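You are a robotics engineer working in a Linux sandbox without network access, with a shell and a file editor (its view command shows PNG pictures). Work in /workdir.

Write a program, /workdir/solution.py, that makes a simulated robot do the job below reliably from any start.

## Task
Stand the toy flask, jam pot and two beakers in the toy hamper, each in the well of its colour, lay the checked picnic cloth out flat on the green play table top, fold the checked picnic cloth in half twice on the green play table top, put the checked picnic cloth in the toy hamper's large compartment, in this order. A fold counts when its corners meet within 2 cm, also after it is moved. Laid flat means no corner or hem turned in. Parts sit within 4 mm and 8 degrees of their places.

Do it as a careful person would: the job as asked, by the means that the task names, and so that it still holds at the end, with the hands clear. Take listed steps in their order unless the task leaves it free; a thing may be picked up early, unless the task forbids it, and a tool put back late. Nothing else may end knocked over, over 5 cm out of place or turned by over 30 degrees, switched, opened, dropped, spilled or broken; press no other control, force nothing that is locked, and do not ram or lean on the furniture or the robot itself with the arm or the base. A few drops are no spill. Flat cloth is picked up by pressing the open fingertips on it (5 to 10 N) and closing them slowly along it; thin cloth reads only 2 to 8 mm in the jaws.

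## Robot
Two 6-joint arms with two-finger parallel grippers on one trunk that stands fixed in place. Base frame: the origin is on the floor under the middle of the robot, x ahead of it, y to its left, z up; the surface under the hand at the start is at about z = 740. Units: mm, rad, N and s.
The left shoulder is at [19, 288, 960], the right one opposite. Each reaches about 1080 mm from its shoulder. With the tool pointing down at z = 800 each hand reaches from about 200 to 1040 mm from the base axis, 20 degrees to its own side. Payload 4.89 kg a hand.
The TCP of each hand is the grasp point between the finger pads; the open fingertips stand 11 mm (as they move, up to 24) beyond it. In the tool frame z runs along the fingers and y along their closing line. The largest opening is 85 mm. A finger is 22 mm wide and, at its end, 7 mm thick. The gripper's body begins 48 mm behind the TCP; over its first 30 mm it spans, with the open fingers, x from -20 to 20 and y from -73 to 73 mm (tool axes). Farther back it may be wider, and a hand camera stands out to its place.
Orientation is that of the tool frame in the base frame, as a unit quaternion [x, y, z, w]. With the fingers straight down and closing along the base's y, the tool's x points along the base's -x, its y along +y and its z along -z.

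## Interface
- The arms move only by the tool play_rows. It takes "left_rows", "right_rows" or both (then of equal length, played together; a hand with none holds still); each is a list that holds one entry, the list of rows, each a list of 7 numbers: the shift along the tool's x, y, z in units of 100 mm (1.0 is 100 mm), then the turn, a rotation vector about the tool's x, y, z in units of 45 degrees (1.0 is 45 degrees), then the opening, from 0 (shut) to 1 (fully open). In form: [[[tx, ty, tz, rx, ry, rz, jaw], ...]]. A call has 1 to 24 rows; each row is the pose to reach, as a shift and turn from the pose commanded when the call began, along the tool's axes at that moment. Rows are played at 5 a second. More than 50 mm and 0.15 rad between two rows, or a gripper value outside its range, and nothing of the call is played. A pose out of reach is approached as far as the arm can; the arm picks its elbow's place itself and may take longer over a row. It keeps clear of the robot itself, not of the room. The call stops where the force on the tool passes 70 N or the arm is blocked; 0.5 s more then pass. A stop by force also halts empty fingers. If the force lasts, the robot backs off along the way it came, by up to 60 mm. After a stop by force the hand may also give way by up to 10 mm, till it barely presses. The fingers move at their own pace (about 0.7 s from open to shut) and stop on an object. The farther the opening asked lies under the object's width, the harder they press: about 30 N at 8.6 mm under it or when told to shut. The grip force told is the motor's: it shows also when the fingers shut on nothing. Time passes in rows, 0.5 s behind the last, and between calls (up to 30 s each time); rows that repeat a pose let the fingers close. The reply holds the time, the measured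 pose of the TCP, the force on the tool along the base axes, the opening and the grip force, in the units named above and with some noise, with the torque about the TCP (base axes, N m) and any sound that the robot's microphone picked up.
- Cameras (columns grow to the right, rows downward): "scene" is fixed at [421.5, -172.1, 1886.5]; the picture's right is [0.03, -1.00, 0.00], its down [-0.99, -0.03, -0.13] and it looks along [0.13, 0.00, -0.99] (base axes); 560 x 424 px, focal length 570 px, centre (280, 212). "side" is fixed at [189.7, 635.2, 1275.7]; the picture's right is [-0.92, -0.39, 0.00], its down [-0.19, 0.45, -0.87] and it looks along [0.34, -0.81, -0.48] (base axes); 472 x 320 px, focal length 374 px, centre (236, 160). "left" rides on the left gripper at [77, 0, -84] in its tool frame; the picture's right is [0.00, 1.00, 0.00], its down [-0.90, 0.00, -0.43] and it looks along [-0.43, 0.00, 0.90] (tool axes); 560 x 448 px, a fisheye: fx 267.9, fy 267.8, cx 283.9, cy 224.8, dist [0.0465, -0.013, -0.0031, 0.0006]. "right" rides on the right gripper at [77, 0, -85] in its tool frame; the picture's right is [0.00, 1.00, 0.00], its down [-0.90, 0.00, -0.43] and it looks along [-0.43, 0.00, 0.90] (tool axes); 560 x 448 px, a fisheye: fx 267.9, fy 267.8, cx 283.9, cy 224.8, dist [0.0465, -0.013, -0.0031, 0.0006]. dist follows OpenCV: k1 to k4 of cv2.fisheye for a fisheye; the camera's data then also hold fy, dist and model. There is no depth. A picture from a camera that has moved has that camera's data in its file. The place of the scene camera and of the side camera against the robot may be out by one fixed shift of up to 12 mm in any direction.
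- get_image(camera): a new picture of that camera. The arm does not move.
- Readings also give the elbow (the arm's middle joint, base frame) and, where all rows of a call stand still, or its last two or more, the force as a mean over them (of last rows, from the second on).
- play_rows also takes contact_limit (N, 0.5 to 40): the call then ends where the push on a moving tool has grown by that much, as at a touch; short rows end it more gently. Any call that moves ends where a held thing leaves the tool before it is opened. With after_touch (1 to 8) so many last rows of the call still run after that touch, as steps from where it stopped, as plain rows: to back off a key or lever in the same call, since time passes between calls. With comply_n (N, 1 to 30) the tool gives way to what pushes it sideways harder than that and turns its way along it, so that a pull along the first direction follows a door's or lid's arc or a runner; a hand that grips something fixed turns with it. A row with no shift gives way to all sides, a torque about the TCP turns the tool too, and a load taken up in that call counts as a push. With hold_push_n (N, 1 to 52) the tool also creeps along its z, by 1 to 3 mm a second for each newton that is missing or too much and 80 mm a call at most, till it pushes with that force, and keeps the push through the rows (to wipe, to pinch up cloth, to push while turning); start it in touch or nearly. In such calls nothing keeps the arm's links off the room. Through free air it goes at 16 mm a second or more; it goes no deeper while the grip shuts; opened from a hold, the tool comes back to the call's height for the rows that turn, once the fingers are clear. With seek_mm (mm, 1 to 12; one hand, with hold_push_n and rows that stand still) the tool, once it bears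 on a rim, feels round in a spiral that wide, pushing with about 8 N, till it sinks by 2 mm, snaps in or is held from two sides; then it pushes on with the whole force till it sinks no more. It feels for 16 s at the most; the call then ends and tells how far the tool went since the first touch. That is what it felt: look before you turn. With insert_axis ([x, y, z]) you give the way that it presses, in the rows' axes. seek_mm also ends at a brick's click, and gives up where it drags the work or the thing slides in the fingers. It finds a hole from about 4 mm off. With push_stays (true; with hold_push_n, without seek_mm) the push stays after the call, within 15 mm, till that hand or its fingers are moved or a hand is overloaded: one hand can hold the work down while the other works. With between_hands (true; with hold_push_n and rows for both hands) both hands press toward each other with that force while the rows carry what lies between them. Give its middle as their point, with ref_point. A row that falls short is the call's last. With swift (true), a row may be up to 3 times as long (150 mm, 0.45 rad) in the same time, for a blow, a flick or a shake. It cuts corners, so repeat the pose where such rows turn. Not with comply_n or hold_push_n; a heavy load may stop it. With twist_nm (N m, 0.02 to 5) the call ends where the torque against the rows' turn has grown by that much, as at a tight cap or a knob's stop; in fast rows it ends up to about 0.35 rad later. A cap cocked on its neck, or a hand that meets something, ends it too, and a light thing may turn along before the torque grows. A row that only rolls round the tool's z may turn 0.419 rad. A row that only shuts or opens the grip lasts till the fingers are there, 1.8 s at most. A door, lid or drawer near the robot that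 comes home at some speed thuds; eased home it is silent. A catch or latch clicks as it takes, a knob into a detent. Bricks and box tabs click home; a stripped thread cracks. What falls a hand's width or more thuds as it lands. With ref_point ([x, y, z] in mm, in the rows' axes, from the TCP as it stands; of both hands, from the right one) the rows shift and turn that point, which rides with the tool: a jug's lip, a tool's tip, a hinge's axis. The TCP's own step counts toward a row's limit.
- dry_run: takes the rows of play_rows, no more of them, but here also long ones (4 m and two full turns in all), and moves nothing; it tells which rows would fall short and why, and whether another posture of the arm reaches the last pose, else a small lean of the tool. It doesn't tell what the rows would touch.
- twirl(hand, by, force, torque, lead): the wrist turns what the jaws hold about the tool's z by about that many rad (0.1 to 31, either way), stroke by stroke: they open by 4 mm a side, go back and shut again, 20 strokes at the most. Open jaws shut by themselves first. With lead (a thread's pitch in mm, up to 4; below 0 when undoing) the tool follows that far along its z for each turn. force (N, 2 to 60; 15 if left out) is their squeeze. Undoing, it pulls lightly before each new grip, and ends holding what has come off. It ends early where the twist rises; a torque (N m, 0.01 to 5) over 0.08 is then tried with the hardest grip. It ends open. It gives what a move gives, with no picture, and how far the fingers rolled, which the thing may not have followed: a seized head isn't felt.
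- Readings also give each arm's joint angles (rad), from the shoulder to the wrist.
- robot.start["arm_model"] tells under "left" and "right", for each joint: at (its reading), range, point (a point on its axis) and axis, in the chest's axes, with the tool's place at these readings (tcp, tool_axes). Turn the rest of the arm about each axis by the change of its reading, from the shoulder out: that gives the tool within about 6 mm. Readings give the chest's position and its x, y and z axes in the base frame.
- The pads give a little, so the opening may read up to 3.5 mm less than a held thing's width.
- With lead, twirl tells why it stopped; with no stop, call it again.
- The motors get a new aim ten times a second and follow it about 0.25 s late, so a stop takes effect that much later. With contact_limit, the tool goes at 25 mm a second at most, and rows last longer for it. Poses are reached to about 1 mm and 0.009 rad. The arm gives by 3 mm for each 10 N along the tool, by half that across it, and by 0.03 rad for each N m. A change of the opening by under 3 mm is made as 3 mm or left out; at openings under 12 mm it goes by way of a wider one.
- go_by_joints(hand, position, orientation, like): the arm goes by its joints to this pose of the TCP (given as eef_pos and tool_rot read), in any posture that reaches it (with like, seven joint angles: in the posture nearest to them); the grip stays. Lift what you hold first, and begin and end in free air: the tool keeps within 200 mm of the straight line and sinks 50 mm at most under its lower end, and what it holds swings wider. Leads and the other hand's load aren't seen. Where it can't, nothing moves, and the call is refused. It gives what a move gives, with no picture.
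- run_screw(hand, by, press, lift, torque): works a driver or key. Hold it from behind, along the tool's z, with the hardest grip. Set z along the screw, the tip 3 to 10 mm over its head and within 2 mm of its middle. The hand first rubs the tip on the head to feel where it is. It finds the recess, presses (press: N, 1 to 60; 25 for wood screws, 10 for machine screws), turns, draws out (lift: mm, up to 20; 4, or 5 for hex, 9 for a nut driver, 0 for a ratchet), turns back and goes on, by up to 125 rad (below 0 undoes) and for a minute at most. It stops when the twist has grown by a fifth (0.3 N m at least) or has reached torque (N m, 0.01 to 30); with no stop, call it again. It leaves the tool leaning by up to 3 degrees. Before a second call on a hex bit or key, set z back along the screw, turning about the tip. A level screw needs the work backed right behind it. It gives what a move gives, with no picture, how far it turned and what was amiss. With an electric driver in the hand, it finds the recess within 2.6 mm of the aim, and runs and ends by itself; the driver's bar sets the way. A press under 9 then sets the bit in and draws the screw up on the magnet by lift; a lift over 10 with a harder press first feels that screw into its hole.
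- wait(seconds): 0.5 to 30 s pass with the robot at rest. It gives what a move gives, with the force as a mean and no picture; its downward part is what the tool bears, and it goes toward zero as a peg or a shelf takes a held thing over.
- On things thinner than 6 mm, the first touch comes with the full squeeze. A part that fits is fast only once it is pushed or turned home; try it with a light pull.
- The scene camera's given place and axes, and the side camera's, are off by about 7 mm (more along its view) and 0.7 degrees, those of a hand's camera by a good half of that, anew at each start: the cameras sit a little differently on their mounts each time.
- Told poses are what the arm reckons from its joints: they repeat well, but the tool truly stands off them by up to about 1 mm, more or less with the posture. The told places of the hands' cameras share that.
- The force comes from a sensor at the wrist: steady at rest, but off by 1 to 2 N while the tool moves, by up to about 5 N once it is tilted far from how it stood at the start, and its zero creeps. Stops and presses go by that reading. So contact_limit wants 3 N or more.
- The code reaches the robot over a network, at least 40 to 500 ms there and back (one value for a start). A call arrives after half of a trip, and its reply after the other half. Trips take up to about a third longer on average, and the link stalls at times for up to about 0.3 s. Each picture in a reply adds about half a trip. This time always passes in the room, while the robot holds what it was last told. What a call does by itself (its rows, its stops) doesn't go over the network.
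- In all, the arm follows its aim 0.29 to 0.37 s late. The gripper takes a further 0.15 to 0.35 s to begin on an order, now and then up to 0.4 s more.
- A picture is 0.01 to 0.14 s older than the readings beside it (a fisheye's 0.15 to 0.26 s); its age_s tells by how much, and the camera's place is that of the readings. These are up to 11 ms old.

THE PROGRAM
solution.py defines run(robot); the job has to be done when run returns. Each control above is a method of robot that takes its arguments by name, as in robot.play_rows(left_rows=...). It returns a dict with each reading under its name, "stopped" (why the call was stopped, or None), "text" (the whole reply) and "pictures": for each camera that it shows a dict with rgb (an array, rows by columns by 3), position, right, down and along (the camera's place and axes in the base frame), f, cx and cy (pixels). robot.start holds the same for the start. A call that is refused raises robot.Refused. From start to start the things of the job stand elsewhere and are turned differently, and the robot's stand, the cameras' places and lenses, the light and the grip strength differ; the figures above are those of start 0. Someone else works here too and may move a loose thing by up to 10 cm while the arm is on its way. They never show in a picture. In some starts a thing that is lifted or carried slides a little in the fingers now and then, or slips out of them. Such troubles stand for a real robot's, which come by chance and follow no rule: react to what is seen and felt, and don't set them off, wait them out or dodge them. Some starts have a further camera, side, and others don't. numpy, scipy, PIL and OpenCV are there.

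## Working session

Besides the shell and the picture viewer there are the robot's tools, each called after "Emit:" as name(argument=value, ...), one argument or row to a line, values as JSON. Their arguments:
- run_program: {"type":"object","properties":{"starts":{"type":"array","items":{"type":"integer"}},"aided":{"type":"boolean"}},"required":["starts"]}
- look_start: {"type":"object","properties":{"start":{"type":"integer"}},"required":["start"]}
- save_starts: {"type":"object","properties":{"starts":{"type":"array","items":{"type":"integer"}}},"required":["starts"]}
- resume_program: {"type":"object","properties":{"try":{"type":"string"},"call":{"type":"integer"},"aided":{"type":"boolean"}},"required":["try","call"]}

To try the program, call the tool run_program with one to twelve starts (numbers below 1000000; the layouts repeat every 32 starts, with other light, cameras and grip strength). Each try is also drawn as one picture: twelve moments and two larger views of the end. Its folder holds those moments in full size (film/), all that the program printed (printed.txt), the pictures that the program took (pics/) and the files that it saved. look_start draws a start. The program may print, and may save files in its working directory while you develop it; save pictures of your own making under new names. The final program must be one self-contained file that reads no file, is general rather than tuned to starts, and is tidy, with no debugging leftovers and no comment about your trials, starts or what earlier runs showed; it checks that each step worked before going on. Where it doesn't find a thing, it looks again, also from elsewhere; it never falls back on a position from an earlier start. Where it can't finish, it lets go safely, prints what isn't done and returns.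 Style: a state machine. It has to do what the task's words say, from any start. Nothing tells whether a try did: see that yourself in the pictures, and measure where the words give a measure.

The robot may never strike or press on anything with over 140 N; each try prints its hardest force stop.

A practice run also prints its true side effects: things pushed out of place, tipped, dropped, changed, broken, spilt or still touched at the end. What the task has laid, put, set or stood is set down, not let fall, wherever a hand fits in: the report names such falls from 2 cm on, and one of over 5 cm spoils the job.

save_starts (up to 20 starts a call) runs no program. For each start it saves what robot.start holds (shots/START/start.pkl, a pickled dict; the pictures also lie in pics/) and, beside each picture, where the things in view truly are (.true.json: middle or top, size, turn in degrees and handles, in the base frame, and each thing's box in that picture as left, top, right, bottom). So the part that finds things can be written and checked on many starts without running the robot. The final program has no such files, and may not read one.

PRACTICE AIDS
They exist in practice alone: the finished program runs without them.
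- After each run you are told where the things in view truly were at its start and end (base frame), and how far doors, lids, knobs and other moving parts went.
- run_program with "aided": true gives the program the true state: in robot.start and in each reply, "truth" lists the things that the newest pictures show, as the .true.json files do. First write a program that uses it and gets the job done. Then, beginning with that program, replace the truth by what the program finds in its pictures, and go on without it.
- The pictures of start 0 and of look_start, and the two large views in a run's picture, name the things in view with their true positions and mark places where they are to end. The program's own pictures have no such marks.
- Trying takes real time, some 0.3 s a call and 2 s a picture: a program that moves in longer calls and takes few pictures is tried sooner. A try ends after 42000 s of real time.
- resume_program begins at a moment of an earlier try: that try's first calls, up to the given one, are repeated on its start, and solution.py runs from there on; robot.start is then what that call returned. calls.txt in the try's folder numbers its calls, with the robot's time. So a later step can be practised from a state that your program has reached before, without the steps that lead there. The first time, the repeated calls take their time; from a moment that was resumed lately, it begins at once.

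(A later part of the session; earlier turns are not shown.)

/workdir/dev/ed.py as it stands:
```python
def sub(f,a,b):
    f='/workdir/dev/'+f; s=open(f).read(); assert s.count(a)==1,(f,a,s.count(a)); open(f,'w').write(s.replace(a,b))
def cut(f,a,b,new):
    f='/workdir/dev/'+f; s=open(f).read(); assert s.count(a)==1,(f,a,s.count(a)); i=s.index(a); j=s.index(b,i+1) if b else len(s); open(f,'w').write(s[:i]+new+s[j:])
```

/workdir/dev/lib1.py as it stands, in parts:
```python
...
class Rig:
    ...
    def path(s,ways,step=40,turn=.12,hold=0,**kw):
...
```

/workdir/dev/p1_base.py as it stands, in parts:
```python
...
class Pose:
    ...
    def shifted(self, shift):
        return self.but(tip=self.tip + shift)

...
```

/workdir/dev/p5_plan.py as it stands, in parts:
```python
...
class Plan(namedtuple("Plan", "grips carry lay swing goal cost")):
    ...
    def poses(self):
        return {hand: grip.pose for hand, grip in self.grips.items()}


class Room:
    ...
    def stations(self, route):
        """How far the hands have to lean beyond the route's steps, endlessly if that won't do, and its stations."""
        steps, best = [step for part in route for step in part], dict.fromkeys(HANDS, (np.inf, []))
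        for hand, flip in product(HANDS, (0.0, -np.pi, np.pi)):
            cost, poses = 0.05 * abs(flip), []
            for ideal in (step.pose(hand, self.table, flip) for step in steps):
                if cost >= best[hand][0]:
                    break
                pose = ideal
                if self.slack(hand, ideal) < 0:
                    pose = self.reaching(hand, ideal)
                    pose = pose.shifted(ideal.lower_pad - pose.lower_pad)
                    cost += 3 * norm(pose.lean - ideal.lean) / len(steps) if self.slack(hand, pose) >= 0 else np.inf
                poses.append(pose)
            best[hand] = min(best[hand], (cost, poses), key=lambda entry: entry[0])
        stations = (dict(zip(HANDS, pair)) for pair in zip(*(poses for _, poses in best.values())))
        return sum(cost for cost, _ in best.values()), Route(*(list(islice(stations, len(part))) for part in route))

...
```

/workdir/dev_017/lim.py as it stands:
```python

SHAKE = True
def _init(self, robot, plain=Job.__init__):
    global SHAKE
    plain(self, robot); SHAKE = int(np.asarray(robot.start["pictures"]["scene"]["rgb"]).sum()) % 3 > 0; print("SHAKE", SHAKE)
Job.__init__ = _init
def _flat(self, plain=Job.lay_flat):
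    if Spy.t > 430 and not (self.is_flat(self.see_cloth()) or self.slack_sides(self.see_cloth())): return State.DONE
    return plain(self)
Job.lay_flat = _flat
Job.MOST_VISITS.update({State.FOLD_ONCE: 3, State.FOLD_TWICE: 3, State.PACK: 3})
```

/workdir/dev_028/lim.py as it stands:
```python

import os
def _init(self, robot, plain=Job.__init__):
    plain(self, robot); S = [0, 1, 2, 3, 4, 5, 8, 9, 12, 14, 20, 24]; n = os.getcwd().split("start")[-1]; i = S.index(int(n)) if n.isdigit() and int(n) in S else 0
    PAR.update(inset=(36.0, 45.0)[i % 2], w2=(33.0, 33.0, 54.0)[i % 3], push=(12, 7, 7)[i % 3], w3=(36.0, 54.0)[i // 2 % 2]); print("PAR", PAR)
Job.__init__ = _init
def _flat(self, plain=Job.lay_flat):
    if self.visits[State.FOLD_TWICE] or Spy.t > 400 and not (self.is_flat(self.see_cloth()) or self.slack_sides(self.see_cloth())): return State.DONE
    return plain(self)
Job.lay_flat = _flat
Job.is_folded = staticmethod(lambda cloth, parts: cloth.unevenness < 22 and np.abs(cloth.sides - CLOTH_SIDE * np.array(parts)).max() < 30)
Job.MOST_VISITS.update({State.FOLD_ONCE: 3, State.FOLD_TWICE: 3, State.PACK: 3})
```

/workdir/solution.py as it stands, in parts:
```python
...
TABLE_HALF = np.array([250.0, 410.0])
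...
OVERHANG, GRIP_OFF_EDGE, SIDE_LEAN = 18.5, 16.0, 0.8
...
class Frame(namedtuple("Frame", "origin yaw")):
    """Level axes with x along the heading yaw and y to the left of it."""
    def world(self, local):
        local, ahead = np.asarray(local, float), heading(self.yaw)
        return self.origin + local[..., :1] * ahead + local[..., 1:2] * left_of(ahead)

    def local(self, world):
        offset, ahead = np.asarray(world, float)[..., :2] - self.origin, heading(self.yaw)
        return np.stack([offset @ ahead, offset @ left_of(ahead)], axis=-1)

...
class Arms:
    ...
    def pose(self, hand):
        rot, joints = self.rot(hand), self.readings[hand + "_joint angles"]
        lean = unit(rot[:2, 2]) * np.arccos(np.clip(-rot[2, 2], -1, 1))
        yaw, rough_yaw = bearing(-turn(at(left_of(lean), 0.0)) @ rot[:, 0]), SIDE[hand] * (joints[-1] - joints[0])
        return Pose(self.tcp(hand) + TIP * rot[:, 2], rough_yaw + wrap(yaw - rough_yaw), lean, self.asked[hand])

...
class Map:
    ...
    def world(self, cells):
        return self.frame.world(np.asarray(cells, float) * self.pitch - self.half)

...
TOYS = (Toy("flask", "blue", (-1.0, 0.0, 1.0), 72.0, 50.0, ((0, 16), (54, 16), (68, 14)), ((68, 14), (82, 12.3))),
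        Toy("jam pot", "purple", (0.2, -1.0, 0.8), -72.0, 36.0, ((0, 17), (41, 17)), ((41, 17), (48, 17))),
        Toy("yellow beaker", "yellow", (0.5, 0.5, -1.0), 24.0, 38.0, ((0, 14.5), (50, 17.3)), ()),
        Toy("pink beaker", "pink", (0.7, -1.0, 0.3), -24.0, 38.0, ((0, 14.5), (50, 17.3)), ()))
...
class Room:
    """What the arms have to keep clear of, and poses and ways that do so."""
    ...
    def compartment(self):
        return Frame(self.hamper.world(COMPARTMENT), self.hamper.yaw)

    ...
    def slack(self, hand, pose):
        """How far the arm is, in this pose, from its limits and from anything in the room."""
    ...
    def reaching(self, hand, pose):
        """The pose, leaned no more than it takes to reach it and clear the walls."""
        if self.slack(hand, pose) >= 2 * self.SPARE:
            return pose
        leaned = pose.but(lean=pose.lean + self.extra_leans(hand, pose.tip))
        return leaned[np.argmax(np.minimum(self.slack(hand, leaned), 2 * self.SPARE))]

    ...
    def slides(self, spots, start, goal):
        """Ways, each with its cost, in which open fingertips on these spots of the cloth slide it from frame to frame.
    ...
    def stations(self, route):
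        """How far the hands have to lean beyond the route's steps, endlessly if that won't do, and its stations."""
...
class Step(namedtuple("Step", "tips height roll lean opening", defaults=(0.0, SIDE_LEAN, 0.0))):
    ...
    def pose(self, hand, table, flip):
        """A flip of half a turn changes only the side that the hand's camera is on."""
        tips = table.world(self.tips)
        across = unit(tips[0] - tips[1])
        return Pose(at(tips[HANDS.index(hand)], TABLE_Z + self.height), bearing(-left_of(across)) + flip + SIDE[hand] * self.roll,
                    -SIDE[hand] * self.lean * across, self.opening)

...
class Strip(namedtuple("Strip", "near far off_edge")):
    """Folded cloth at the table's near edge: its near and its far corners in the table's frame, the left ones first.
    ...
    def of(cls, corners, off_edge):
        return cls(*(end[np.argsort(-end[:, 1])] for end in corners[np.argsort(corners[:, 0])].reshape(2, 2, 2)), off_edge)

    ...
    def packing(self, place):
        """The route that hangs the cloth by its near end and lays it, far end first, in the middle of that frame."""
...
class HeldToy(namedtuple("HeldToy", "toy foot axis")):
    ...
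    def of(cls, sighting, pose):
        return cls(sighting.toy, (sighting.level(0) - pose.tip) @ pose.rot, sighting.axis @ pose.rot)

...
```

```bash
cd /workdir && cat dev/sim.py && cat dev/hook.py dev/lim.py dev/b.sh && time python3 dev/sim.py -v 15 2>&1 | tail -30
```

```text
# crude offline world: perfect motion, flat rendering, canned cloth behaviour. python3 sim.py [-v] starts...
import os,json,sys,time
exec(open('/workdir/solution.py').read())
os.makedirs("/tmp/s%d"%os.getpid(),exist_ok=True); os.chdir("/tmp/s%d"%os.getpid())
COL=dict(blue=(40,90,200),purple=(130,80,190),yellow=(220,185,40),pink=(225,110,165))
class Fake:
    class Refused(Exception): pass
    def __init__(s,n):
        s.start=pickle.load(open(f'/workdir/shots/{n}/start.pkl','rb')); s.st={k:v for k,v in s.start.items() if k!='pictures'}; s.st.update(text='',stopped=None)
        T=list({str(t.get('centre',t.get('top'))):t for c in('left','right','scene') for t in json.load(open(f'/workdir/shots/{n}/pics/000_{c}.true.json'))['things']}.values()); g=lambda nm:[t for t in T if t['name']==nm]
        s.table=Frame(np.array(g('green play table top')[0]['top'][:2]),0.); s.h=Frame(s.table.origin-[75,-268],0.); s.rng=np.random.default_rng(n)
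        s.toys=[Sighting(toy,np.array(t['centre']),UP) for toy,t in zip(TOYS,g('toy flask')+g('toy jam pot')+g('toy beaker'))]; s.held=None
        if LIE: k=n%4; s.toys[k]=Sighting(TOYS[k],at(s.toys[k].middle,756.5),at(heading(s.rng.uniform(0,6.3)),0))
        c=np.array(g('checked picnic cloth')[0]['centre'][:2]); s.cf=Frame(c,s.rng.uniform(0,6.3)); s.poly=np.array([(80,80),(20,80),(-50,50),(-75,0),(-60,-55),(0,-75),(55,-50),(80,20.)]); s.stage='heap'
        s.yaw={h:0. for h in HANDS}; s.hold={}; s.trail=[]; s.room=Room(s.table,s.h); s.worst=[99,99]; s.log=[]
        p=s.start['pictures']['right']; s.p=p; ax=np.column_stack([p[k] for k in('right','down','along')]); R0=s.R(RIGHT); s.M=R0.T@ax; s.m=R0.T@(np.array(p['position'])-s.st['right_eef_pos'])
        v=View(p,np.zeros(6)); v.axes=np.diag([1,1,-1.]); v.position=np.zeros(3); s.rays=v.on_level(np.moveaxis(np.mgrid[:448,:560][::-1],0,-1),-1)*[1,1,-1]
    def R(s,h): return Rotation.from_quat(s.st[h+'_tool_rot']).as_matrix()
    def tip(s,h): return np.array(s.st[h+'_eef_pos'])+24*s.R(h)[:,2]
    def play_rows(s,**kw):
        H=[h for h in HANDS if h+'_rows' in kw]; rows={h:np.array(kw[h+'_rows'][0]) for h in H}; p0={h:(np.array(s.st[h+'_eef_pos']),s.R(h)) for h in H}; stop=None; N=len(rows[H[0]]); assert 1<=N<=24
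        for h in H:
            r=np.vstack([np.zeros(7),rows[h]]); rs=Rotation.from_rotvec(r[:,3:6]*np.pi/4)
            if norm(np.diff(r[:,:3],axis=0)).max()>(1.5 if kw.get('swift') else .5) or (rs[:-1].inv()*rs[1:]).magnitude().max()>.15 or r[:,6].min()<0 or r[:,6].max()>1: raise s.Refused('step')
        s.st['time_s']+=.9+4*('hold_push_n' in kw)
        for i in range(N):
            for h in H:
                old=s.R(h); op=s.tip(h); R=p0[h][1]@turn(rows[h][i,3:6]*np.pi/4); s.st[h+'_eef_pos']=p0[h][0]+p0[h][1]@rows[h][i,:3]*100; s.st[h+'_tool_rot']=Rotation.from_matrix(R).as_quat()
                s.yaw[h]-=Rotation.from_matrix(old.T@R).as_rotvec()[2]; s.st[h+'_joint angles']=[-SIDE[h]*s.yaw[h],0]; w=rows[h][i,6]*85; tip=s.tip(h); dt=max(.2,norm(tip-op)/25*('contact_limit' in kw))
                if h==RIGHT:
                    if s.held is None and 20<w<31:
                        for k,t in enumerate(s.toys):
                            if norm(t.level(t.toy.grip_at)-tip)<18: s.held=(k,(t.middle-tip)@R,t.axis@R)
                    if s.held:
                        k,m,a=s.held; t=s.toys[k]=s.toys[k]._replace(middle=tip+R@m,axis=R@a)
                        if w>36: s.held=None
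                        else: w=2*t.toy.radius-.3
                        if 'contact_limit' in kw and t.level(0)[2]<floor_under(t.middle,s.h)+2: stop='as was asked'
                if w==0 and tip[2]<775 and h not in s.hold and s.st[h+'_width']>5: s.hold[h]=1; s.trail=[]
                if w==0 and 'hold_push_n' in kw and not s.hold and i and s.stage=='flat':
                    k=norm(s.cf.world(s.poly)-tip[:2]).argmin(); s.poly[k]+=.85*(s.cf.local(tip)-s.cf.local(op))
                if w>10 and h in s.hold:
                    if all(k in H for k in s.hold): s.drop(); s.hold={}
                    else: del s.hold[h]
                s.st[h+'_width']=2. if h in s.hold else w
            s.st['time_s']+=dt
            if 'hold_push_n' in kw and abs(w-60)<.1:
                fr=Frame(np.mean([s.tip(h)[:2] for h in H],0),bearing(s.tip(H[0])-s.tip(H[1])) if len(H)==2 else bearing(s.R(H[0])[:,1]))
                if s.fr: s.cf=Frame(fr.world(s.fr.local(s.cf.origin)),s.cf.yaw+fr.yaw-s.fr.yaw)
                s.fr=fr
            else: s.fr=None
            if s.hold and s.stage=='half': s.cf=s.cf._replace(origin=np.minimum(s.cf.origin,(s.tip(RIGHT)[0]+161,9999)))
            if s.hold: s.trail.append(np.mean([s.tip(h) for h in s.hold],0))
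            if len(s.hold)==2 and 'contact_limit' in kw and norm(s.tip(LEFT)-s.tip(RIGHT))>(290 if s.stage=='kite' else 266): stop='as was asked'
            A=Arms.__new__(Arms); A.readings=s.st; A.asked={h:s.st[h+'_width'] for h in HANDS}; P=A.poses(); s.yaw={h:float(P[h].yaw) for h in HANDS}
            if i%2 or i==N-1:
                w=[min(s.room.slack(h,P[h]) for h in H),gap_between(*(Posture(h,P[h]).balls for h in HANDS))]
                if min(w)<-3 and min(w)<min(s.worst): print('TIGHT',np.round(w),P[LEFT].numbers,P[RIGHT].numbers)
                s.worst=np.minimum(s.worst,w)
            if stop: break
        return dict(s.st,stopped=stop)
    def drop(s):
        m=s.trail[-1]; far=[p for p in s.trail if norm((p-m)[:2])>70]
        if not far: return
        lead=bearing(m-far[-1]); L=294
        if len(s.hold)==1: s.stage,o,P='kite',70,[(0,0),(-300,85),(-400,0),(-290,-95)]
        elif s.stage=='kite':
            a=.41; sg=s.rng.choice([1,-1]); s.stage,o='as',65; f=Frame(np.array([0,158.]),-a); P=f.world([(0,0),(-L,0),(-L,-L),(-L*np.tan(a),-L)]); f=Frame(np.array([0,158.]),a); P=np.array([(0,0),(-L,0),(-L,-L),(-L*np.tan(a),-L)])
            s.cf=Frame(Frame(m[:2]+o*heading(lead),lead).world((0,158*sg)),lead+a*sg); s.poly=P*[1,sg]; s.log.append(s.stage); return
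        elif s.stage in('as','heap'): s.stage,o,P='flat',70,[(-20,L/2),(-L,L/2),(-L,-L/2),(-25,-L/2)]
        elif s.stage=='flat' and max(p[2] for p in s.trail)>950: o,P=70,[(0,L/2),(-L,L/2),(-L,-L/2),(0,-L/2)]
        elif s.stage=='flat': s.stage,o,P='half',12,[(0,L/2),(-L/2,L/2),(-L/2,-L/2),(0,-L/2)]
        else: s.stage,o,P=dict(half='quarter').get(s.stage,'packed'),5,[(0,L/4),(-L/2,L/4),(-L/2,-L/4),(0,-L/4)]
        s.cf=Frame(m[:2]+o*heading(lead),lead+s.rng.normal()*.02); s.poly=np.array(P,float); s.log.append(s.stage)
    def get_image(s,camera):
        pass
        R=s.R(RIGHT); ax=R@s.M; pos=np.array(s.st['right_eef_pos'])+R@s.m; d=s.rays@ax.T; hit=lambda z:(pos+d*((z-pos[2])/np.minimum(d[...,2:],-1e-3)))[...,:2]
        im=np.full((448,560,3),150,np.uint8); g=hit(741); im[s.table.beyond(TABLE_HALF,g)<0]=(120,148,128)
        l=s.cf.local(g); mk=cv2.fillPoly(np.zeros((1000,1000),np.uint8),[np.round(s.poly+500).astype(np.int32)],1); c=pick(mk,np.clip(l+500,-5,1005))>.5
        cl=np.array([(200,200,200),(190,120,120),(170,45,45)])[((l//9.8)%2).sum(-1).astype(int)]
        if s.stage!='packed': im[c]=cl[c]
        im[(s.h.beyond(HAMPER_HALF,hit(770))<0)|(s.h.beyond(HAMPER_HALF,g)<0)]=(185,170,135)
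        if s.stage=='packed': im[c]=cl[c]
        w=hit(758)
        for t in TOYS: im[np.abs(norm(w-s.h.world(t.well))-18.5)<1.3]=COL[t.colour]
        pic=dict(s.p,rgb=im,position=pos,right=ax[:,0],down=ax[:,1],along=ax[:,2]); v=View(pic,np.zeros(6))
        for t in sorted(s.toys,key=lambda t:-norm(t.middle-pos)):
            lb=t.labels(v); im[lb==1]=COL[t.toy.colour]; im[lb==2]=205
        return dict(pictures={camera:pic},text='')
V='-v' in sys.argv; LIE='-l' in sys.argv
for n in [int(a) for a in sys.argv[1:] if a[0]!='-']:
    open('log.txt','w'); f=Fake(n); t0=time.time(); Spy.n=0; run(f); L=open('log.txt').read().split('\n')
    if V: builtins.print('\n'.join(l[:230] for l in L if '==' not in l))
    import re
    builtins.print(n,f.h.origin.astype(int),' '.join(f.log),'%ds'%f.st['time_s'],'cpu%d'%(time.time()-t0),np.round(f.worst),'costs',' '.join(m[1]+'@'+m[2] for l in L for m in [re.search(r'cost (\S+) swing \S+ lead (\S+)',l)] if m),[l[-110:] for l in L if 'While' in l or 'Error' in l or 'TIGHT' in l][:2],flush=True)


import time, builtins, traceback, pickle
np.set_printoptions(precision=1, suppress=True, linewidth=250, legacy="1.25")
class Spy:
    n = 0; t = 0; truth = {}; t0 = time.time(); shots = []
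    def __init__(s, robot):
        s.r = robot; s.start = robot.start; s.Refused = robot.Refused; s.see(robot.start)
    def see(s, rep):
        Spy.t = rep.get("time_s", Spy.t)
        b = [t for t in rep.get("truth", []) if t["name"] == "toy beaker"]
        for t in rep.get("truth", []): Spy.truth[t["name"]] = t
        if b: Spy.truth["beakers"] = b
    def __getattr__(s, name):
        def call(**kw):
            rep = getattr(s.r, name)(**kw); Spy.n += 1; s.see(rep)
            extra = [l[:110] for l in rep["text"].split("\n") if l and not l.startswith(("left_", "right_", "time_s", "chest", "left joints", "right joints", "stops so far", "hardest press")) and "as was asked" not in l]
            if extra and name != "get_image": print("  !", rep.get("left_width"), rep.get("right_width"), extra)
            if name == "get_image":
                Spy.shots.append(dict(n=Spy.n, cam=kw["camera"], truth=rep.get("truth")))
            return rep
        return call
def print(*a):
    with open("log.txt", "a") as f: builtins.print(f"[{Spy.n} p{len(Spy.shots)-1} {Spy.t:.0f}s]", *a, file=f)
def TC():
    t = Spy.truth.get("checked picnic cloth")
    return np.array(t["own_corners"]) if t else None
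def TS():
    t = Spy.truth.get("checked picnic cloth")
    return " ".join("%d,%d,%d" % (c[0], c[1], c[2] - 740) for c in t["own_corners"]) + f" open {t['lies_open']} top {t['top_z']-740:.0f}" if t else ""
def TID(p):
    c = TC()
    if c is None: return "?"
    d = norm(c[:, :2] - p); return int(d.argmin()) if d.min() < 20 else "-"
def SNAP(job, tag):
    if Spy.truth:
        job.arms.look("side" if "side" in job.arms.robot.start.get("pictures", {}) else "scene"); print(" ", tag, TS())
def PICS(job, tag):
    if Spy.truth:
        for h in HANDS: job.arms.look(h)
    print(" ", tag, [job.arms.width(h) for h in HANDS], TS())
run_plain = run
def run(robot):
    try: run_plain(Spy(robot))
    except Exception: print("CRASH", traceback.format_exc()[-900:]); builtins.print("CRASH")
    print("real", int(time.time() - Spy.t0))
    pickle.dump(dict(shots=Spy.shots, keep=KEEP), open("shots.pkl", "wb"))
KEEP = {}

def _see(self, plain=Job.see_cloth):
    state = plain(self)
    if state in (State.LAY_FLAT, State.SMOOTH) and Spy.t > (560 if state is State.LAY_FLAT else 620) or Spy.t > 850: return State.DONE
    return state
Job.see_cloth = _see
cd /workdir/dev; cat p1_base.py p2_vision.py p3_toys.py p4_cloth.py p5_plan.py p6_job.py $1 hook.py > ../solution.py; python3 -m py_compile ../solution.py
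[145 p36 372s] edge [ 674.9 -235. ] overhang [-12.5 -12.7] None
[145 p36 372s] slide [-122.1  -20. ] [32.1  0. ] 0.0 ['0 0', '3 2']
[151 p38 392s] SEE  share 0.53 False [147. 295. 149. 294.] unev 3.6
[153 p39 393s] SEE  share 0.53 True [148. 295. 149. 294.] unev 3.0
[153 p39 393s] edge [ 674.8 -235. ] overhang [19.6 19.5] [294.8 294.9]
[157 p40 404s]   under [50.0004, 50.0004] 
[158 p40 407s]   shut [2.0, 2.0] 
[160 p41 412s] slid 0.66 [[-50.0, 0.0], [-50.0, 0.0]]
[160 p41 412s] up 50 
[161 p41 417s]   down [2.0, 2.0] 
[166 p42 431s] SEE  share 0.27 True [149. 148. 149. 149.] unev 2.3
[166 p42 431s] edge [ 674.7 -235. ] overhang [-78.7 -81.8] None
[166 p42 431s] While trying to slide the folded cloth to the table's edge: the cloth is out of the hands' reach
[169 p43 437s] SEE  share 0.27 True [149. 148. 149. 149.] unev 1.9
[169 p43 437s] edge [ 674.7 -235. ] overhang [-78.7 -81.9] None
[169 p43 437s] While trying to slide the folded cloth to the table's edge: the cloth is out of the hands' reach
[172 p44 444s] SEE  share 0.27 True [149. 148. 149. 148.] unev 1.9
[172 p44 444s] edge [ 674.7 -235. ] overhang [-78.8 -81.9] None
[172 p44 444s] While trying to slide the folded cloth to the table's edge: the cloth is out of the hands' reach
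[175 p45 451s] SEE  share 0.27 True [149. 148. 149. 148.] unev 1.9
[175 p45 451s] edge [ 674.7 -235. ] overhang [-78.9 -81.8] None
[175 p45 451s] While trying to slide the folded cloth to the table's edge: the cloth is out of the hands' reach
[178 p46 457s] SEE  share 0.27 True [149. 148. 149. 148.] unev 1.9
[178 p46 457s] edge [ 674.7 -235. ] overhang [-79.  -81.8] None
[178 p46 457s] While trying to slide the folded cloth to the table's edge: the cloth is out of the hands' reach
[181 p47 464s] SEE  share 0.27 True [149. 149. 149. 148.] unev 1.9
[182 p47 467s] Not done: put the cloth in the hamper.
[182 p47 467s] real 38

15 [850  33] kite as flat flat half quarter 467s cpu38 [0. 7.] costs 1.0@105 2.7@0 4.8@-105 4.8@-105 1.8@0 ["166 p42 431s] While trying to slide the folded cloth to the table's edge: the cloth is out of the hands' reach", "169 p43 437s] While trying to slide the folded cloth to the table's edge: the cloth is out of the hands' reach"]
real	0m39.072s
user	0m39.669s
sys	0m0.444s
```

```bash
cd /workdir && cat dev/p1_base.py
```

```text
"""Packs the toy hamper: four toys into their wells, then the picnic cloth, laid flat and folded twice.

The cloth is always handled in one way: a ridge is pinched up, lifted till the cloth hangs, and drawn down a
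slope so that the cloth settles behind it. Held at two neighbouring corners it comes down flat; held on its
middle line it comes down folded in half.

Lengths are in mm and angles in rad. Hands are aimed by their tip, the point between the ends of the shut fingers.
"""
from collections import Counter, namedtuple
from contextlib import suppress
from enum import Enum
from functools import cached_property
from itertools import combinations, islice, permutations, product

import cv2
import numpy as np
from scipy.ndimage import gaussian_filter1d
from scipy.optimize import least_squares
from scipy.spatial.transform import Rotation

LEFT, RIGHT = HANDS = ("left", "right")
SIDE = {LEFT: 1.0, RIGHT: -1.0}
UP = np.array([0.0, 0.0, 1.0])
LEVEL_AXES = np.eye(3)[:2]

# The robot
TIP = 24.0
FULL_OPENING = 85.0
FINGER_HALF_WIDTH = 11.0
ARM_GIVE = 0.33
ARM_BASE = {LEFT: np.array([60.0, 420.0, 960.0]), RIGHT: np.array([60.0, -420.0, 960.0])}
UPPER_ARM, FOREARM, WRIST_LINK, WRIST_OFFSET, WRIST_TO_TIP = 425.0, 392.0, 100.0, 134.0, 266.0
SHORTEST_STRETCH, LONGEST_STRETCH = 200.0, 810.0
WIDEST_ROLL = 2.9
CHEST_HALF = np.array([160.0, 520.0])
CAMERA_MOUNT = np.array([77.0, 0.0, -84.0 - TIP])

# The table, which stands in a corner of the room
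TABLE_Z = 740.0
TABLE_HALF = np.array([250.0, 410.0])
GAP_TO_BACK_WALL, GAP_TO_SIDE_WALL, GAP_TO_SILL, SILL_Z = 5.0, 25.0, -15.0, 855.0
TRAVEL_Z = TABLE_Z + 105

# The hamper, in its own frame
HAMPER_HALF = np.array([130.0, 100.0])
HAMPER_FLOOR_Z, WELL_RIM_Z, HAMPER_RIM_Z = TABLE_Z + 4, TABLE_Z + 18, TABLE_Z + 30
WELL_ROW_X, WELL_RADIUS = -97.0, 18.5
COMPARTMENT, COMPARTMENT_HALF = np.array([31.0, 0.0]), np.array([94.0, 96.0])
HAMPER_WALLS = [((x, 0), (2, 100)) for x in (-128, -65, 128)] + [((0, y), (130, 2)) for y in (-98, 98)]

# The cloth
CLOTH_SIDE, CHECK_PERIOD = 290.0, 19.7
FOLD_PINCH, CORNER_PINCH, CORNER_INSET = 34.0, 46.0, 35.0
OVERHANG, GRIP_OFF_EDGE, SIDE_LEAN = 18.5, 16.0, 0.8


class Trouble(Exception):
    """A step did not go as planned; the state machine looks again and goes on from what it sees."""


# ---------------------------------------------------------------------------------------- geometry

def norm(v):
    return np.sqrt(np.sum(np.square(v), axis=-1))


def unit(v):
    v = np.asarray(v, float)
    return v / np.maximum(norm(v), 1e-9)[..., None]


def at(point, z):
    """The point, or the points, put at height z."""
    x, y = np.moveaxis(np.asarray(point, float)[..., :2], -1, 0)
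    return np.stack(np.broadcast_arrays(x, y, z), axis=-1)


def heading(angle):
    return np.stack([np.cos(angle), np.sin(angle)], axis=-1)


def bearing(v):
    return np.arctan2(v[..., 1], v[..., 0])


def left_of(v):
    return np.stack([-v[..., 1], v[..., 0]], axis=-1)


def wrap(angle):
    return (angle + np.pi) % (2 * np.pi) - np.pi


def ramp(value, low, high):
    return np.clip((value - low) / (high - low), 0.0, 1.0)


def turn(vector):
    """The matrix, or the matrices, of the rotation vector."""
    vector = np.array(vector, float)
    return Rotation.from_rotvec(vector.reshape(-1, 3)).as_matrix().reshape(vector.shape + (3,))


def spaced(polygon, spacing, measured=None):
    """Points at even steps round the polygon; the steps may be measured on another picture of it."""
    measured = polygon if measured is None else measured
    lengths = np.concatenate([[0.0], np.cumsum(norm(np.roll(measured, -1, axis=0) - measured))])
    steps = np.arange(0.0, lengths[-1], spacing)
    return np.column_stack([np.interp(steps, lengths, [*column, column[0]]) for column in np.transpose(polygon)])


def side_middles(polygon):
    return (polygon + np.roll(polygon, -1, axis=0)) / 2


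class Frame(namedtuple("Frame", "origin yaw")):
    """Level axes with x along the heading yaw and y to the left of it."""

    def world(self, local):
        local, ahead = np.asarray(local, float), heading(self.yaw)
        return self.origin + local[..., :1] * ahead + local[..., 1:2] * left_of(ahead)

    def local(self, world):
        offset, ahead = np.asarray(world, float)[..., :2] - self.origin, heading(self.yaw)
        return np.stack([offset @ ahead, offset @ left_of(ahead)], axis=-1)

    def beyond(self, half, world):
        """How far the points lie outside the rectangle of that half size; below zero inside it."""
        return np.max(np.abs(self.local(world)) - half, axis=-1)


def rotated(v, angle):
    return Frame(np.zeros(2), angle).world(v)


# ---------------------------------------------------------------------------------------- the arms

class Pose:
    """A hand's pose and opening, or an array of them.

    With no lean the fingers point down and close across the heading yaw. The lean is a level vector: the way
    that the fingers are swung and the angle of that swing.
    """

    def __init__(self, tip, yaw, lean=(0.0, 0.0), opening=FULL_OPENING):
        columns = [*np.moveaxis(np.asarray(tip, float), -1, 0), yaw, *np.moveaxis(np.asarray(lean), -1, 0), opening]
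        self.numbers = np.stack(np.broadcast_arrays(*columns), axis=-1)
        self.tip, self.yaw, self.lean, self.opening = self.split(self.numbers)

    @staticmethod
    def split(numbers):
        return numbers[..., :3], numbers[..., 3], numbers[..., 4:6], numbers[..., 6]

    def __getitem__(self, index):
        return Pose(*self.split(self.numbers[index]))

    def but(self, **changes):
        return Pose(**{"tip": self.tip, "yaw": self.yaw, "lean": self.lean, "opening": self.opening, **changes})

    def shifted(self, shift):
        return self.but(tip=self.tip + shift)

    @cached_property
    def rot(self):
        ahead = heading(self.yaw)
        upright = np.stack([at(-ahead, 0.0), at(left_of(ahead), 0.0), at(0 * ahead, -1.0)], axis=-1)
        return turn(at(-left_of(self.lean), 0.0)) @ upright

    @property
    def lower_pad(self):
        return self.tip + self.rot @ (0.0, -np.sign(self.rot[2, 1]) * self.opening / 2, -12.0)


PARKED = {LEFT: Pose((500, 440, 980), -0.6), RIGHT: Pose((520, -370, 1000), 0.3)}


def path_through(poses, stations, step):
    """Row by row, the poses by hand that lead straight from each station to the next."""
    rows = {hand: [] for hand in poses}
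    for station in stations:
        goals = {hand: station.get(hand, pose) for hand, pose in poses.items()}
        shift, swing, lean, _ = Pose.split(np.array([goals[hand].numbers - poses[hand].numbers for hand in poses]))
        count = int(np.ceil(max(1.0, *(norm(shift) / step), *((np.abs(swing) + norm(lean)) / 0.13))))
        for hand, goal in goals.items():
            rows[hand].append(np.linspace(poses[hand].but(opening=goal.opening).numbers, goal.numbers, count + 1)[1:])
        poses = goals
    return {hand: Pose(*Pose.split(np.vstack(rows[hand]))) for hand in poses}


class Posture:
    """Where an arm's links are when its hand has a given pose, as a chain of balls."""

    # Finger balls: distance behind the tip, offset when shut, and offset for each mm of opening
    FINGERS = ((14, 3, 0.5), (58, 22, 0.35), (87, 42, 0.12))
    RADII = np.array([13, 13, 18, 18, 23, 23, 24, 25, 40, 42, 46, 52, 50, 52, 50, 56, 48, 46, 50, 66, 90, 80, 80], float)
    FINGERTIPS, HAND_AND_WRIST = 2, 16

    def __init__(self, hand, pose):
        base, tip = ARM_BASE[hand], pose.tip
        across, closing, along = np.moveaxis(pose.rot, -1, 0)
        centre = tip - WRIST_TO_TIP * along
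        distance = np.maximum(norm((centre - base)[..., :2]), WRIST_OFFSET + 1)
        angle = bearing(centre - base) + SIDE[hand] * np.arcsin(WRIST_OFFSET / distance)
        out, inward = at(heading(angle), 0.0), at(-SIDE[hand] * left_of(heading(angle)), 0.0)

        def raised(line):
            return unit(UP * np.sum(line * out, axis=-1, keepdims=True) - out * line[..., 2:])

        link = raised(along)
        second = centre - WRIST_LINK * link
        first = second - WRIST_OFFSET * inward
        stretch, line = norm(first - base), unit(first - base)
        reach = np.minimum((UPPER_ARM ** 2 - FOREARM ** 2 + stretch ** 2) / (2 * stretch), UPPER_ARM)[..., None]
        elbow = base + reach * line + np.sqrt(UPPER_ARM ** 2 - reach ** 2) * raised(line)
        roll = np.arctan2(np.sum(link * closing, axis=-1), -np.sum(link * across, axis=-1))
        roll = angle - pose.yaw + wrap(roll - angle + pose.yaw)
        self.slack = np.min([stretch - SHORTEST_STRETCH, LONGEST_STRETCH - stretch, 100 * (WIDEST_ROLL - np.abs(roll)),
                             300 * (0.92 - np.abs(np.sum(along * inward, axis=-1)))], axis=0)
        self.balls = np.stack([
            *(tip - back * along + way * (shut + gain * pose.opening[..., None]) * closing
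              for back, shut, gain in self.FINGERS for way in (1, -1)),
            tip + pose.rot @ CAMERA_MOUNT, tip + 50 * across - 138 * along,
            *(tip - back * along for back in (112, 160, 210)),
            centre, (centre + second) / 2, second, (first + second) / 2, first,
            *(first + (elbow - first) * part for part in (0.25, 0.5, 0.75, 1.0)),
            *(elbow + WRIST_OFFSET * inward + (base - elbow) * part for part in (0.0, 0.25, 0.5)),
        ], axis=-2)


def gap_between(balls, others):
    """The room between two arms."""
    distances = norm(balls[..., :, None, :] - others[..., None, :, :])
    return np.min(distances - Posture.RADII[:, None] - Posture.RADII, axis=(-2, -1))


class Arms:
    """The robot's controls in terms of poses in the base frame."""

    ROWS_IN_A_CALL = 24

    def __init__(self, robot):
        self.robot = robot
        self.readings = dict(robot.start)
        self.asked = {hand: min(self.width(hand), FULL_OPENING) for hand in HANDS}
        self.mount_error = np.zeros(6)

    def rot(self, hand):
        return Rotation.from_quat(self.readings[hand + "_tool_rot"]).as_matrix()

    def tcp(self, hand):
        return np.array(self.readings[hand + "_eef_pos"], float)

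    def width(self, hand):
        return float(self.readings[hand + "_width"])

    def pose(self, hand):
        rot, joints = self.rot(hand), self.readings[hand + "_joint angles"]
        lean = unit(rot[:2, 2]) * np.arccos(np.clip(-rot[2, 2], -1, 1))
        yaw, rough_yaw = bearing(-turn(at(left_of(lean), 0.0)) @ rot[:, 0]), SIDE[hand] * (joints[-1] - joints[0])
        return Pose(self.tcp(hand) + TIP * rot[:, 2], rough_yaw + wrap(yaw - rough_yaw), lean, self.asked[hand])

    def poses(self, hands=HANDS):
        return {hand: self.pose(hand) for hand in hands}

    def look(self, camera=RIGHT):
        picture = self.robot.get_image(camera=camera)["pictures"][camera]
        return View(picture, self.mount_error if camera == RIGHT else np.zeros(6))

    def move(self, *stations, step=42.0, hold=0, **options):
        """Goes through the stations, each a Pose by hand, and stays for so many rows; tells of a touch."""
        poses = self.poses([hand for hand in HANDS if any(hand in station for station in stations)])
        path = path_through(poses, [*stations, *[{}] * hold], step)
        for first in range(0, len(next(iter(path.values())).tip), self.ROWS_IN_A_CALL):
            if first and "hold_push_n" in options:
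                path = {hand: rows.shifted((self.pose(hand).tip - rows.tip[first - 1]) * UP) for hand, rows in path.items()}
            if self.play({hand: rows[first:first + self.ROWS_IN_A_CALL] for hand, rows in path.items()}, options):
                return True
        return False

    def play(self, path, options):
        try:
            reply = self.robot.play_rows(**{hand + "_rows": [self.rows(hand, path[hand])] for hand in path}, **options)
        except self.robot.Refused as refusal:
            raise Trouble(f"a move was refused: {refusal}") from refusal
        self.readings.update(reply)
        self.asked.update({hand: float(rows.opening[-1]) for hand, rows in path.items()})
        why = reply["stopped"]
        if why and "contact_limit" in options and "as was asked" in why:
            return True
        if why:
            raise Trouble(why)
        for hand, rows in path.items():
            off = norm(self.pose(hand).tip - rows.tip[-1]) + 150 * np.linalg.norm(self.rot(hand) - rows.rot[-1])
            if off > 14 and "hold_push_n" not in options:
                raise Trouble(f"the {hand} hand fell short of its pose")
        return False

    def rows(self, hand, poses):
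        rot = self.rot(hand)
        shifts = (poses.tip - TIP * poses.rot[..., 2] - self.tcp(hand)) @ rot
        turns = Rotation.from_matrix(rot.T @ poses.rot).as_rotvec()
        return np.column_stack([shifts / 100, turns / (np.pi / 4), poses.opening / FULL_OPENING]).round(5).tolist()
```

```bash
cd /workdir && cat > /tmp/t.py <<'E'
import os
os.chdir('/tmp')
exec(open('/workdir/solution.py').read())
print=builtins.print
table=Frame(np.array([924.7,-235.]),0.); h=Frame(np.array([850.,33.]),0.)
room=Room(table,h); room.stood=list(TOYS)
half=np.array([74.5,74.5])
corners = (half + (0, 4)) * list(product((-1, 1), repeat=2)) + (half[0] - OVERHANG - TABLE_HALF[0], 0)
place = Frame(room.table.local(room.compartment.origin), room.hamper.yaw - room.table.yaw)
for y in (0,-20,15,30,-40,-70,-110):
    st=Strip.of(corners+(0,y),GRIP_OFF_EDGE); r=st.packing(place)
    print(y, room.stations(r)[0])
steps=[s for p in r for s in p]
for hand in HANDS:
  for flip in (0,-np.pi,np.pi):
    print(hand,round(flip),[(int(room.slack(hand,s.pose(hand,table,flip))),int(room.slack(hand,room.reaching(hand,s.pose(hand,table,flip))))) for s in steps[-13:]])
start=Frame(np.array([828.,-255.]),np.pi)
for yaw in (np.pi,-np.pi):
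    print([c for c,_ in room.slides([(0,0)],start._replace(yaw=yaw),Frame(table.world((86-250,-20)),0.))])
E
python3 /tmp/t.py
```

```text
0 inf
-20 inf
15 inf
30 inf
-40 inf
-70 inf
-110 inf
left 0 [(9, 9), (12, 12), (35, 35), (49, 49), (44, 44), (5, 17), (10, 10), (30, 30), (4, 8), (4, 8), (4, 8), (0, 2), (23, 23)]
left -3 [(9, 9), (12, 12), (35, 35), (49, 49), (44, 44), (5, 17), (10, 10), (30, 30), (-15, -1), (-15, -2), (-13, -3), (-16, -3), (-18, 8)]
left 3 [(-95, -37), (-95, -36), (-125, -62), (-178, -95), (-185, -118), (-107, -28), (-107, -28), (-94, -21), (-32, -10), (-32, -9), (-34, -11), (-31, -6), (-29, -2)]
right 0 [(-52, 19), (-56, 15), (-65, 8), (-94, 10), (-97, 8), (-2, 18), (1, 18), (30, 30), (4, 8), (4, 8), (4, 7), (0, 8), (31, 31)]
right -3 [(-52, 14), (-56, 15), (-65, -6), (-94, -50), (-97, -60), (-121, -95), (-121, -95), (-106, -69), (-42, -22), (-42, -23), (-44, -25), (-42, -22), (-40, -21)]
right 3 [(-90, -26), (-90, -27), (-65, 0), (-94, 10), (-97, 8), (-2, 18), (1, 18), (30, 30), (-5, 4), (-5, 4), (-3, 4), (-6, 8), (-8, 8)]
[0.11466813185602989, 0.09424777960769623, 0.11466813185602988]
[0.11466813185602988, 0.09424777960769623, 0.11466813185602989]
```

```bash
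cd /workdir && cat >> /tmp/t.py <<'E'
print('---')
st=Strip.of(corners+(0,-20),GRIP_OFF_EDGE); r=st.packing(place); steps=[s for p in r for s in p]
for hand in HANDS:
    o=[]
    for s in steps:
        ideal=s.pose(hand,table,0); pose=room.reaching(hand,ideal); p2=pose.shifted(ideal.lower_pad-pose.lower_pad)
        o.append((int(room.slack(hand,ideal)),int(room.slack(hand,pose)),round(float(room.slack(hand,p2)),1)))
    print(hand,o)
E
python3 /tmp/t.py | sed -n '/---/,$p'
```

```text
---
left [(25, 25, 25.9), (0, 10, 9.8), (0, 10, 9.8), (2, 8, 7.9), (3, 9, 8.8), (5, 10, 9.8), (6, 9, 8.7), (7, 10, 9.9), (9, 9, 9.2), (9, 9, 9.2), (12, 12, 12.2), (35, 35, 36.0), (39, 39, 39.3), (37, 37, 37.8), (5, 17, 17.8), (10, 10, 10.3), (30, 30, 30.3), (4, 8, 4.5), (4, 8, 4.5), (4, 8, 4.6), (0, 2, -0.2), (23, 23, 23.5)]
right [(9, 9, 9.5), (0, 10, 8.3), (0, 10, 8.3), (2, 12, 10.0), (3, 8, 7.6), (5, 10, 9.0), (6, 8, 8.0), (7, 9, 9.3), (9, 9, 9.2), (9, 9, 9.2), (12, 12, 12.2), (7, 8, 8.7), (-18, 11, 10.2), (-20, 9, 7.9), (-2, 18, 18.5), (1, 18, 18.6), (30, 30, 30.3), (4, 8, 4.5), (4, 8, 4.5), (4, 7, 4.5), (0, 8, 0.6), (31, 31, 31.6)]
```

```bash
cd /workdir && python3 - <<'E'
import sys; sys.path.insert(0,'dev')
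from ed import *
sub('p5_plan.py',"if self.slack(hand, pose) >= 0 else np.inf\n                poses.append","if self.slack(hand, pose) >= -2 else np.inf\n                poses.append")
E
sh dev/b.sh lim.py && (python3 dev/sim.py 15 4 2>&1 | cut -c1-330 & python3 dev/sim.py 20 14 2>&1 | cut -c1-330; wait)
```

```text
20 [750  83] kite as flat half quarter packed 468s cpu31 [ 1. 25.] costs 0.6@119 1.1@0 1.2@-90 0.3@0 []
14 [ 650 -167] kite as flat half quarter packed 494s cpu23 [ 0. 24.] costs 1.2@119 2.6@-180 2.2@0 2.5@0 []
15 [850  33] kite as flat flat half quarter packed 512s cpu38 [0. 7.] costs 1.0@105 2.7@0 4.8@-105 4.8@-105 1.8@0 []
4 [800  83] kite as flat half quarter packed 475s cpu29 [ -2. -20.] costs 0.7@105 1.5@0 1.7@-90 0.4@0 ['6. -20.] [ 654.  -312.3  787.4   -0.     0.2   -0.    48. ] [ 946.5 -312.6  786.     1.     0.    -0.    48. ]']
```

```bash
cd /workdir && rm -rf dev_035 && cp -r dev dev_035
```

```text
(no output)
```

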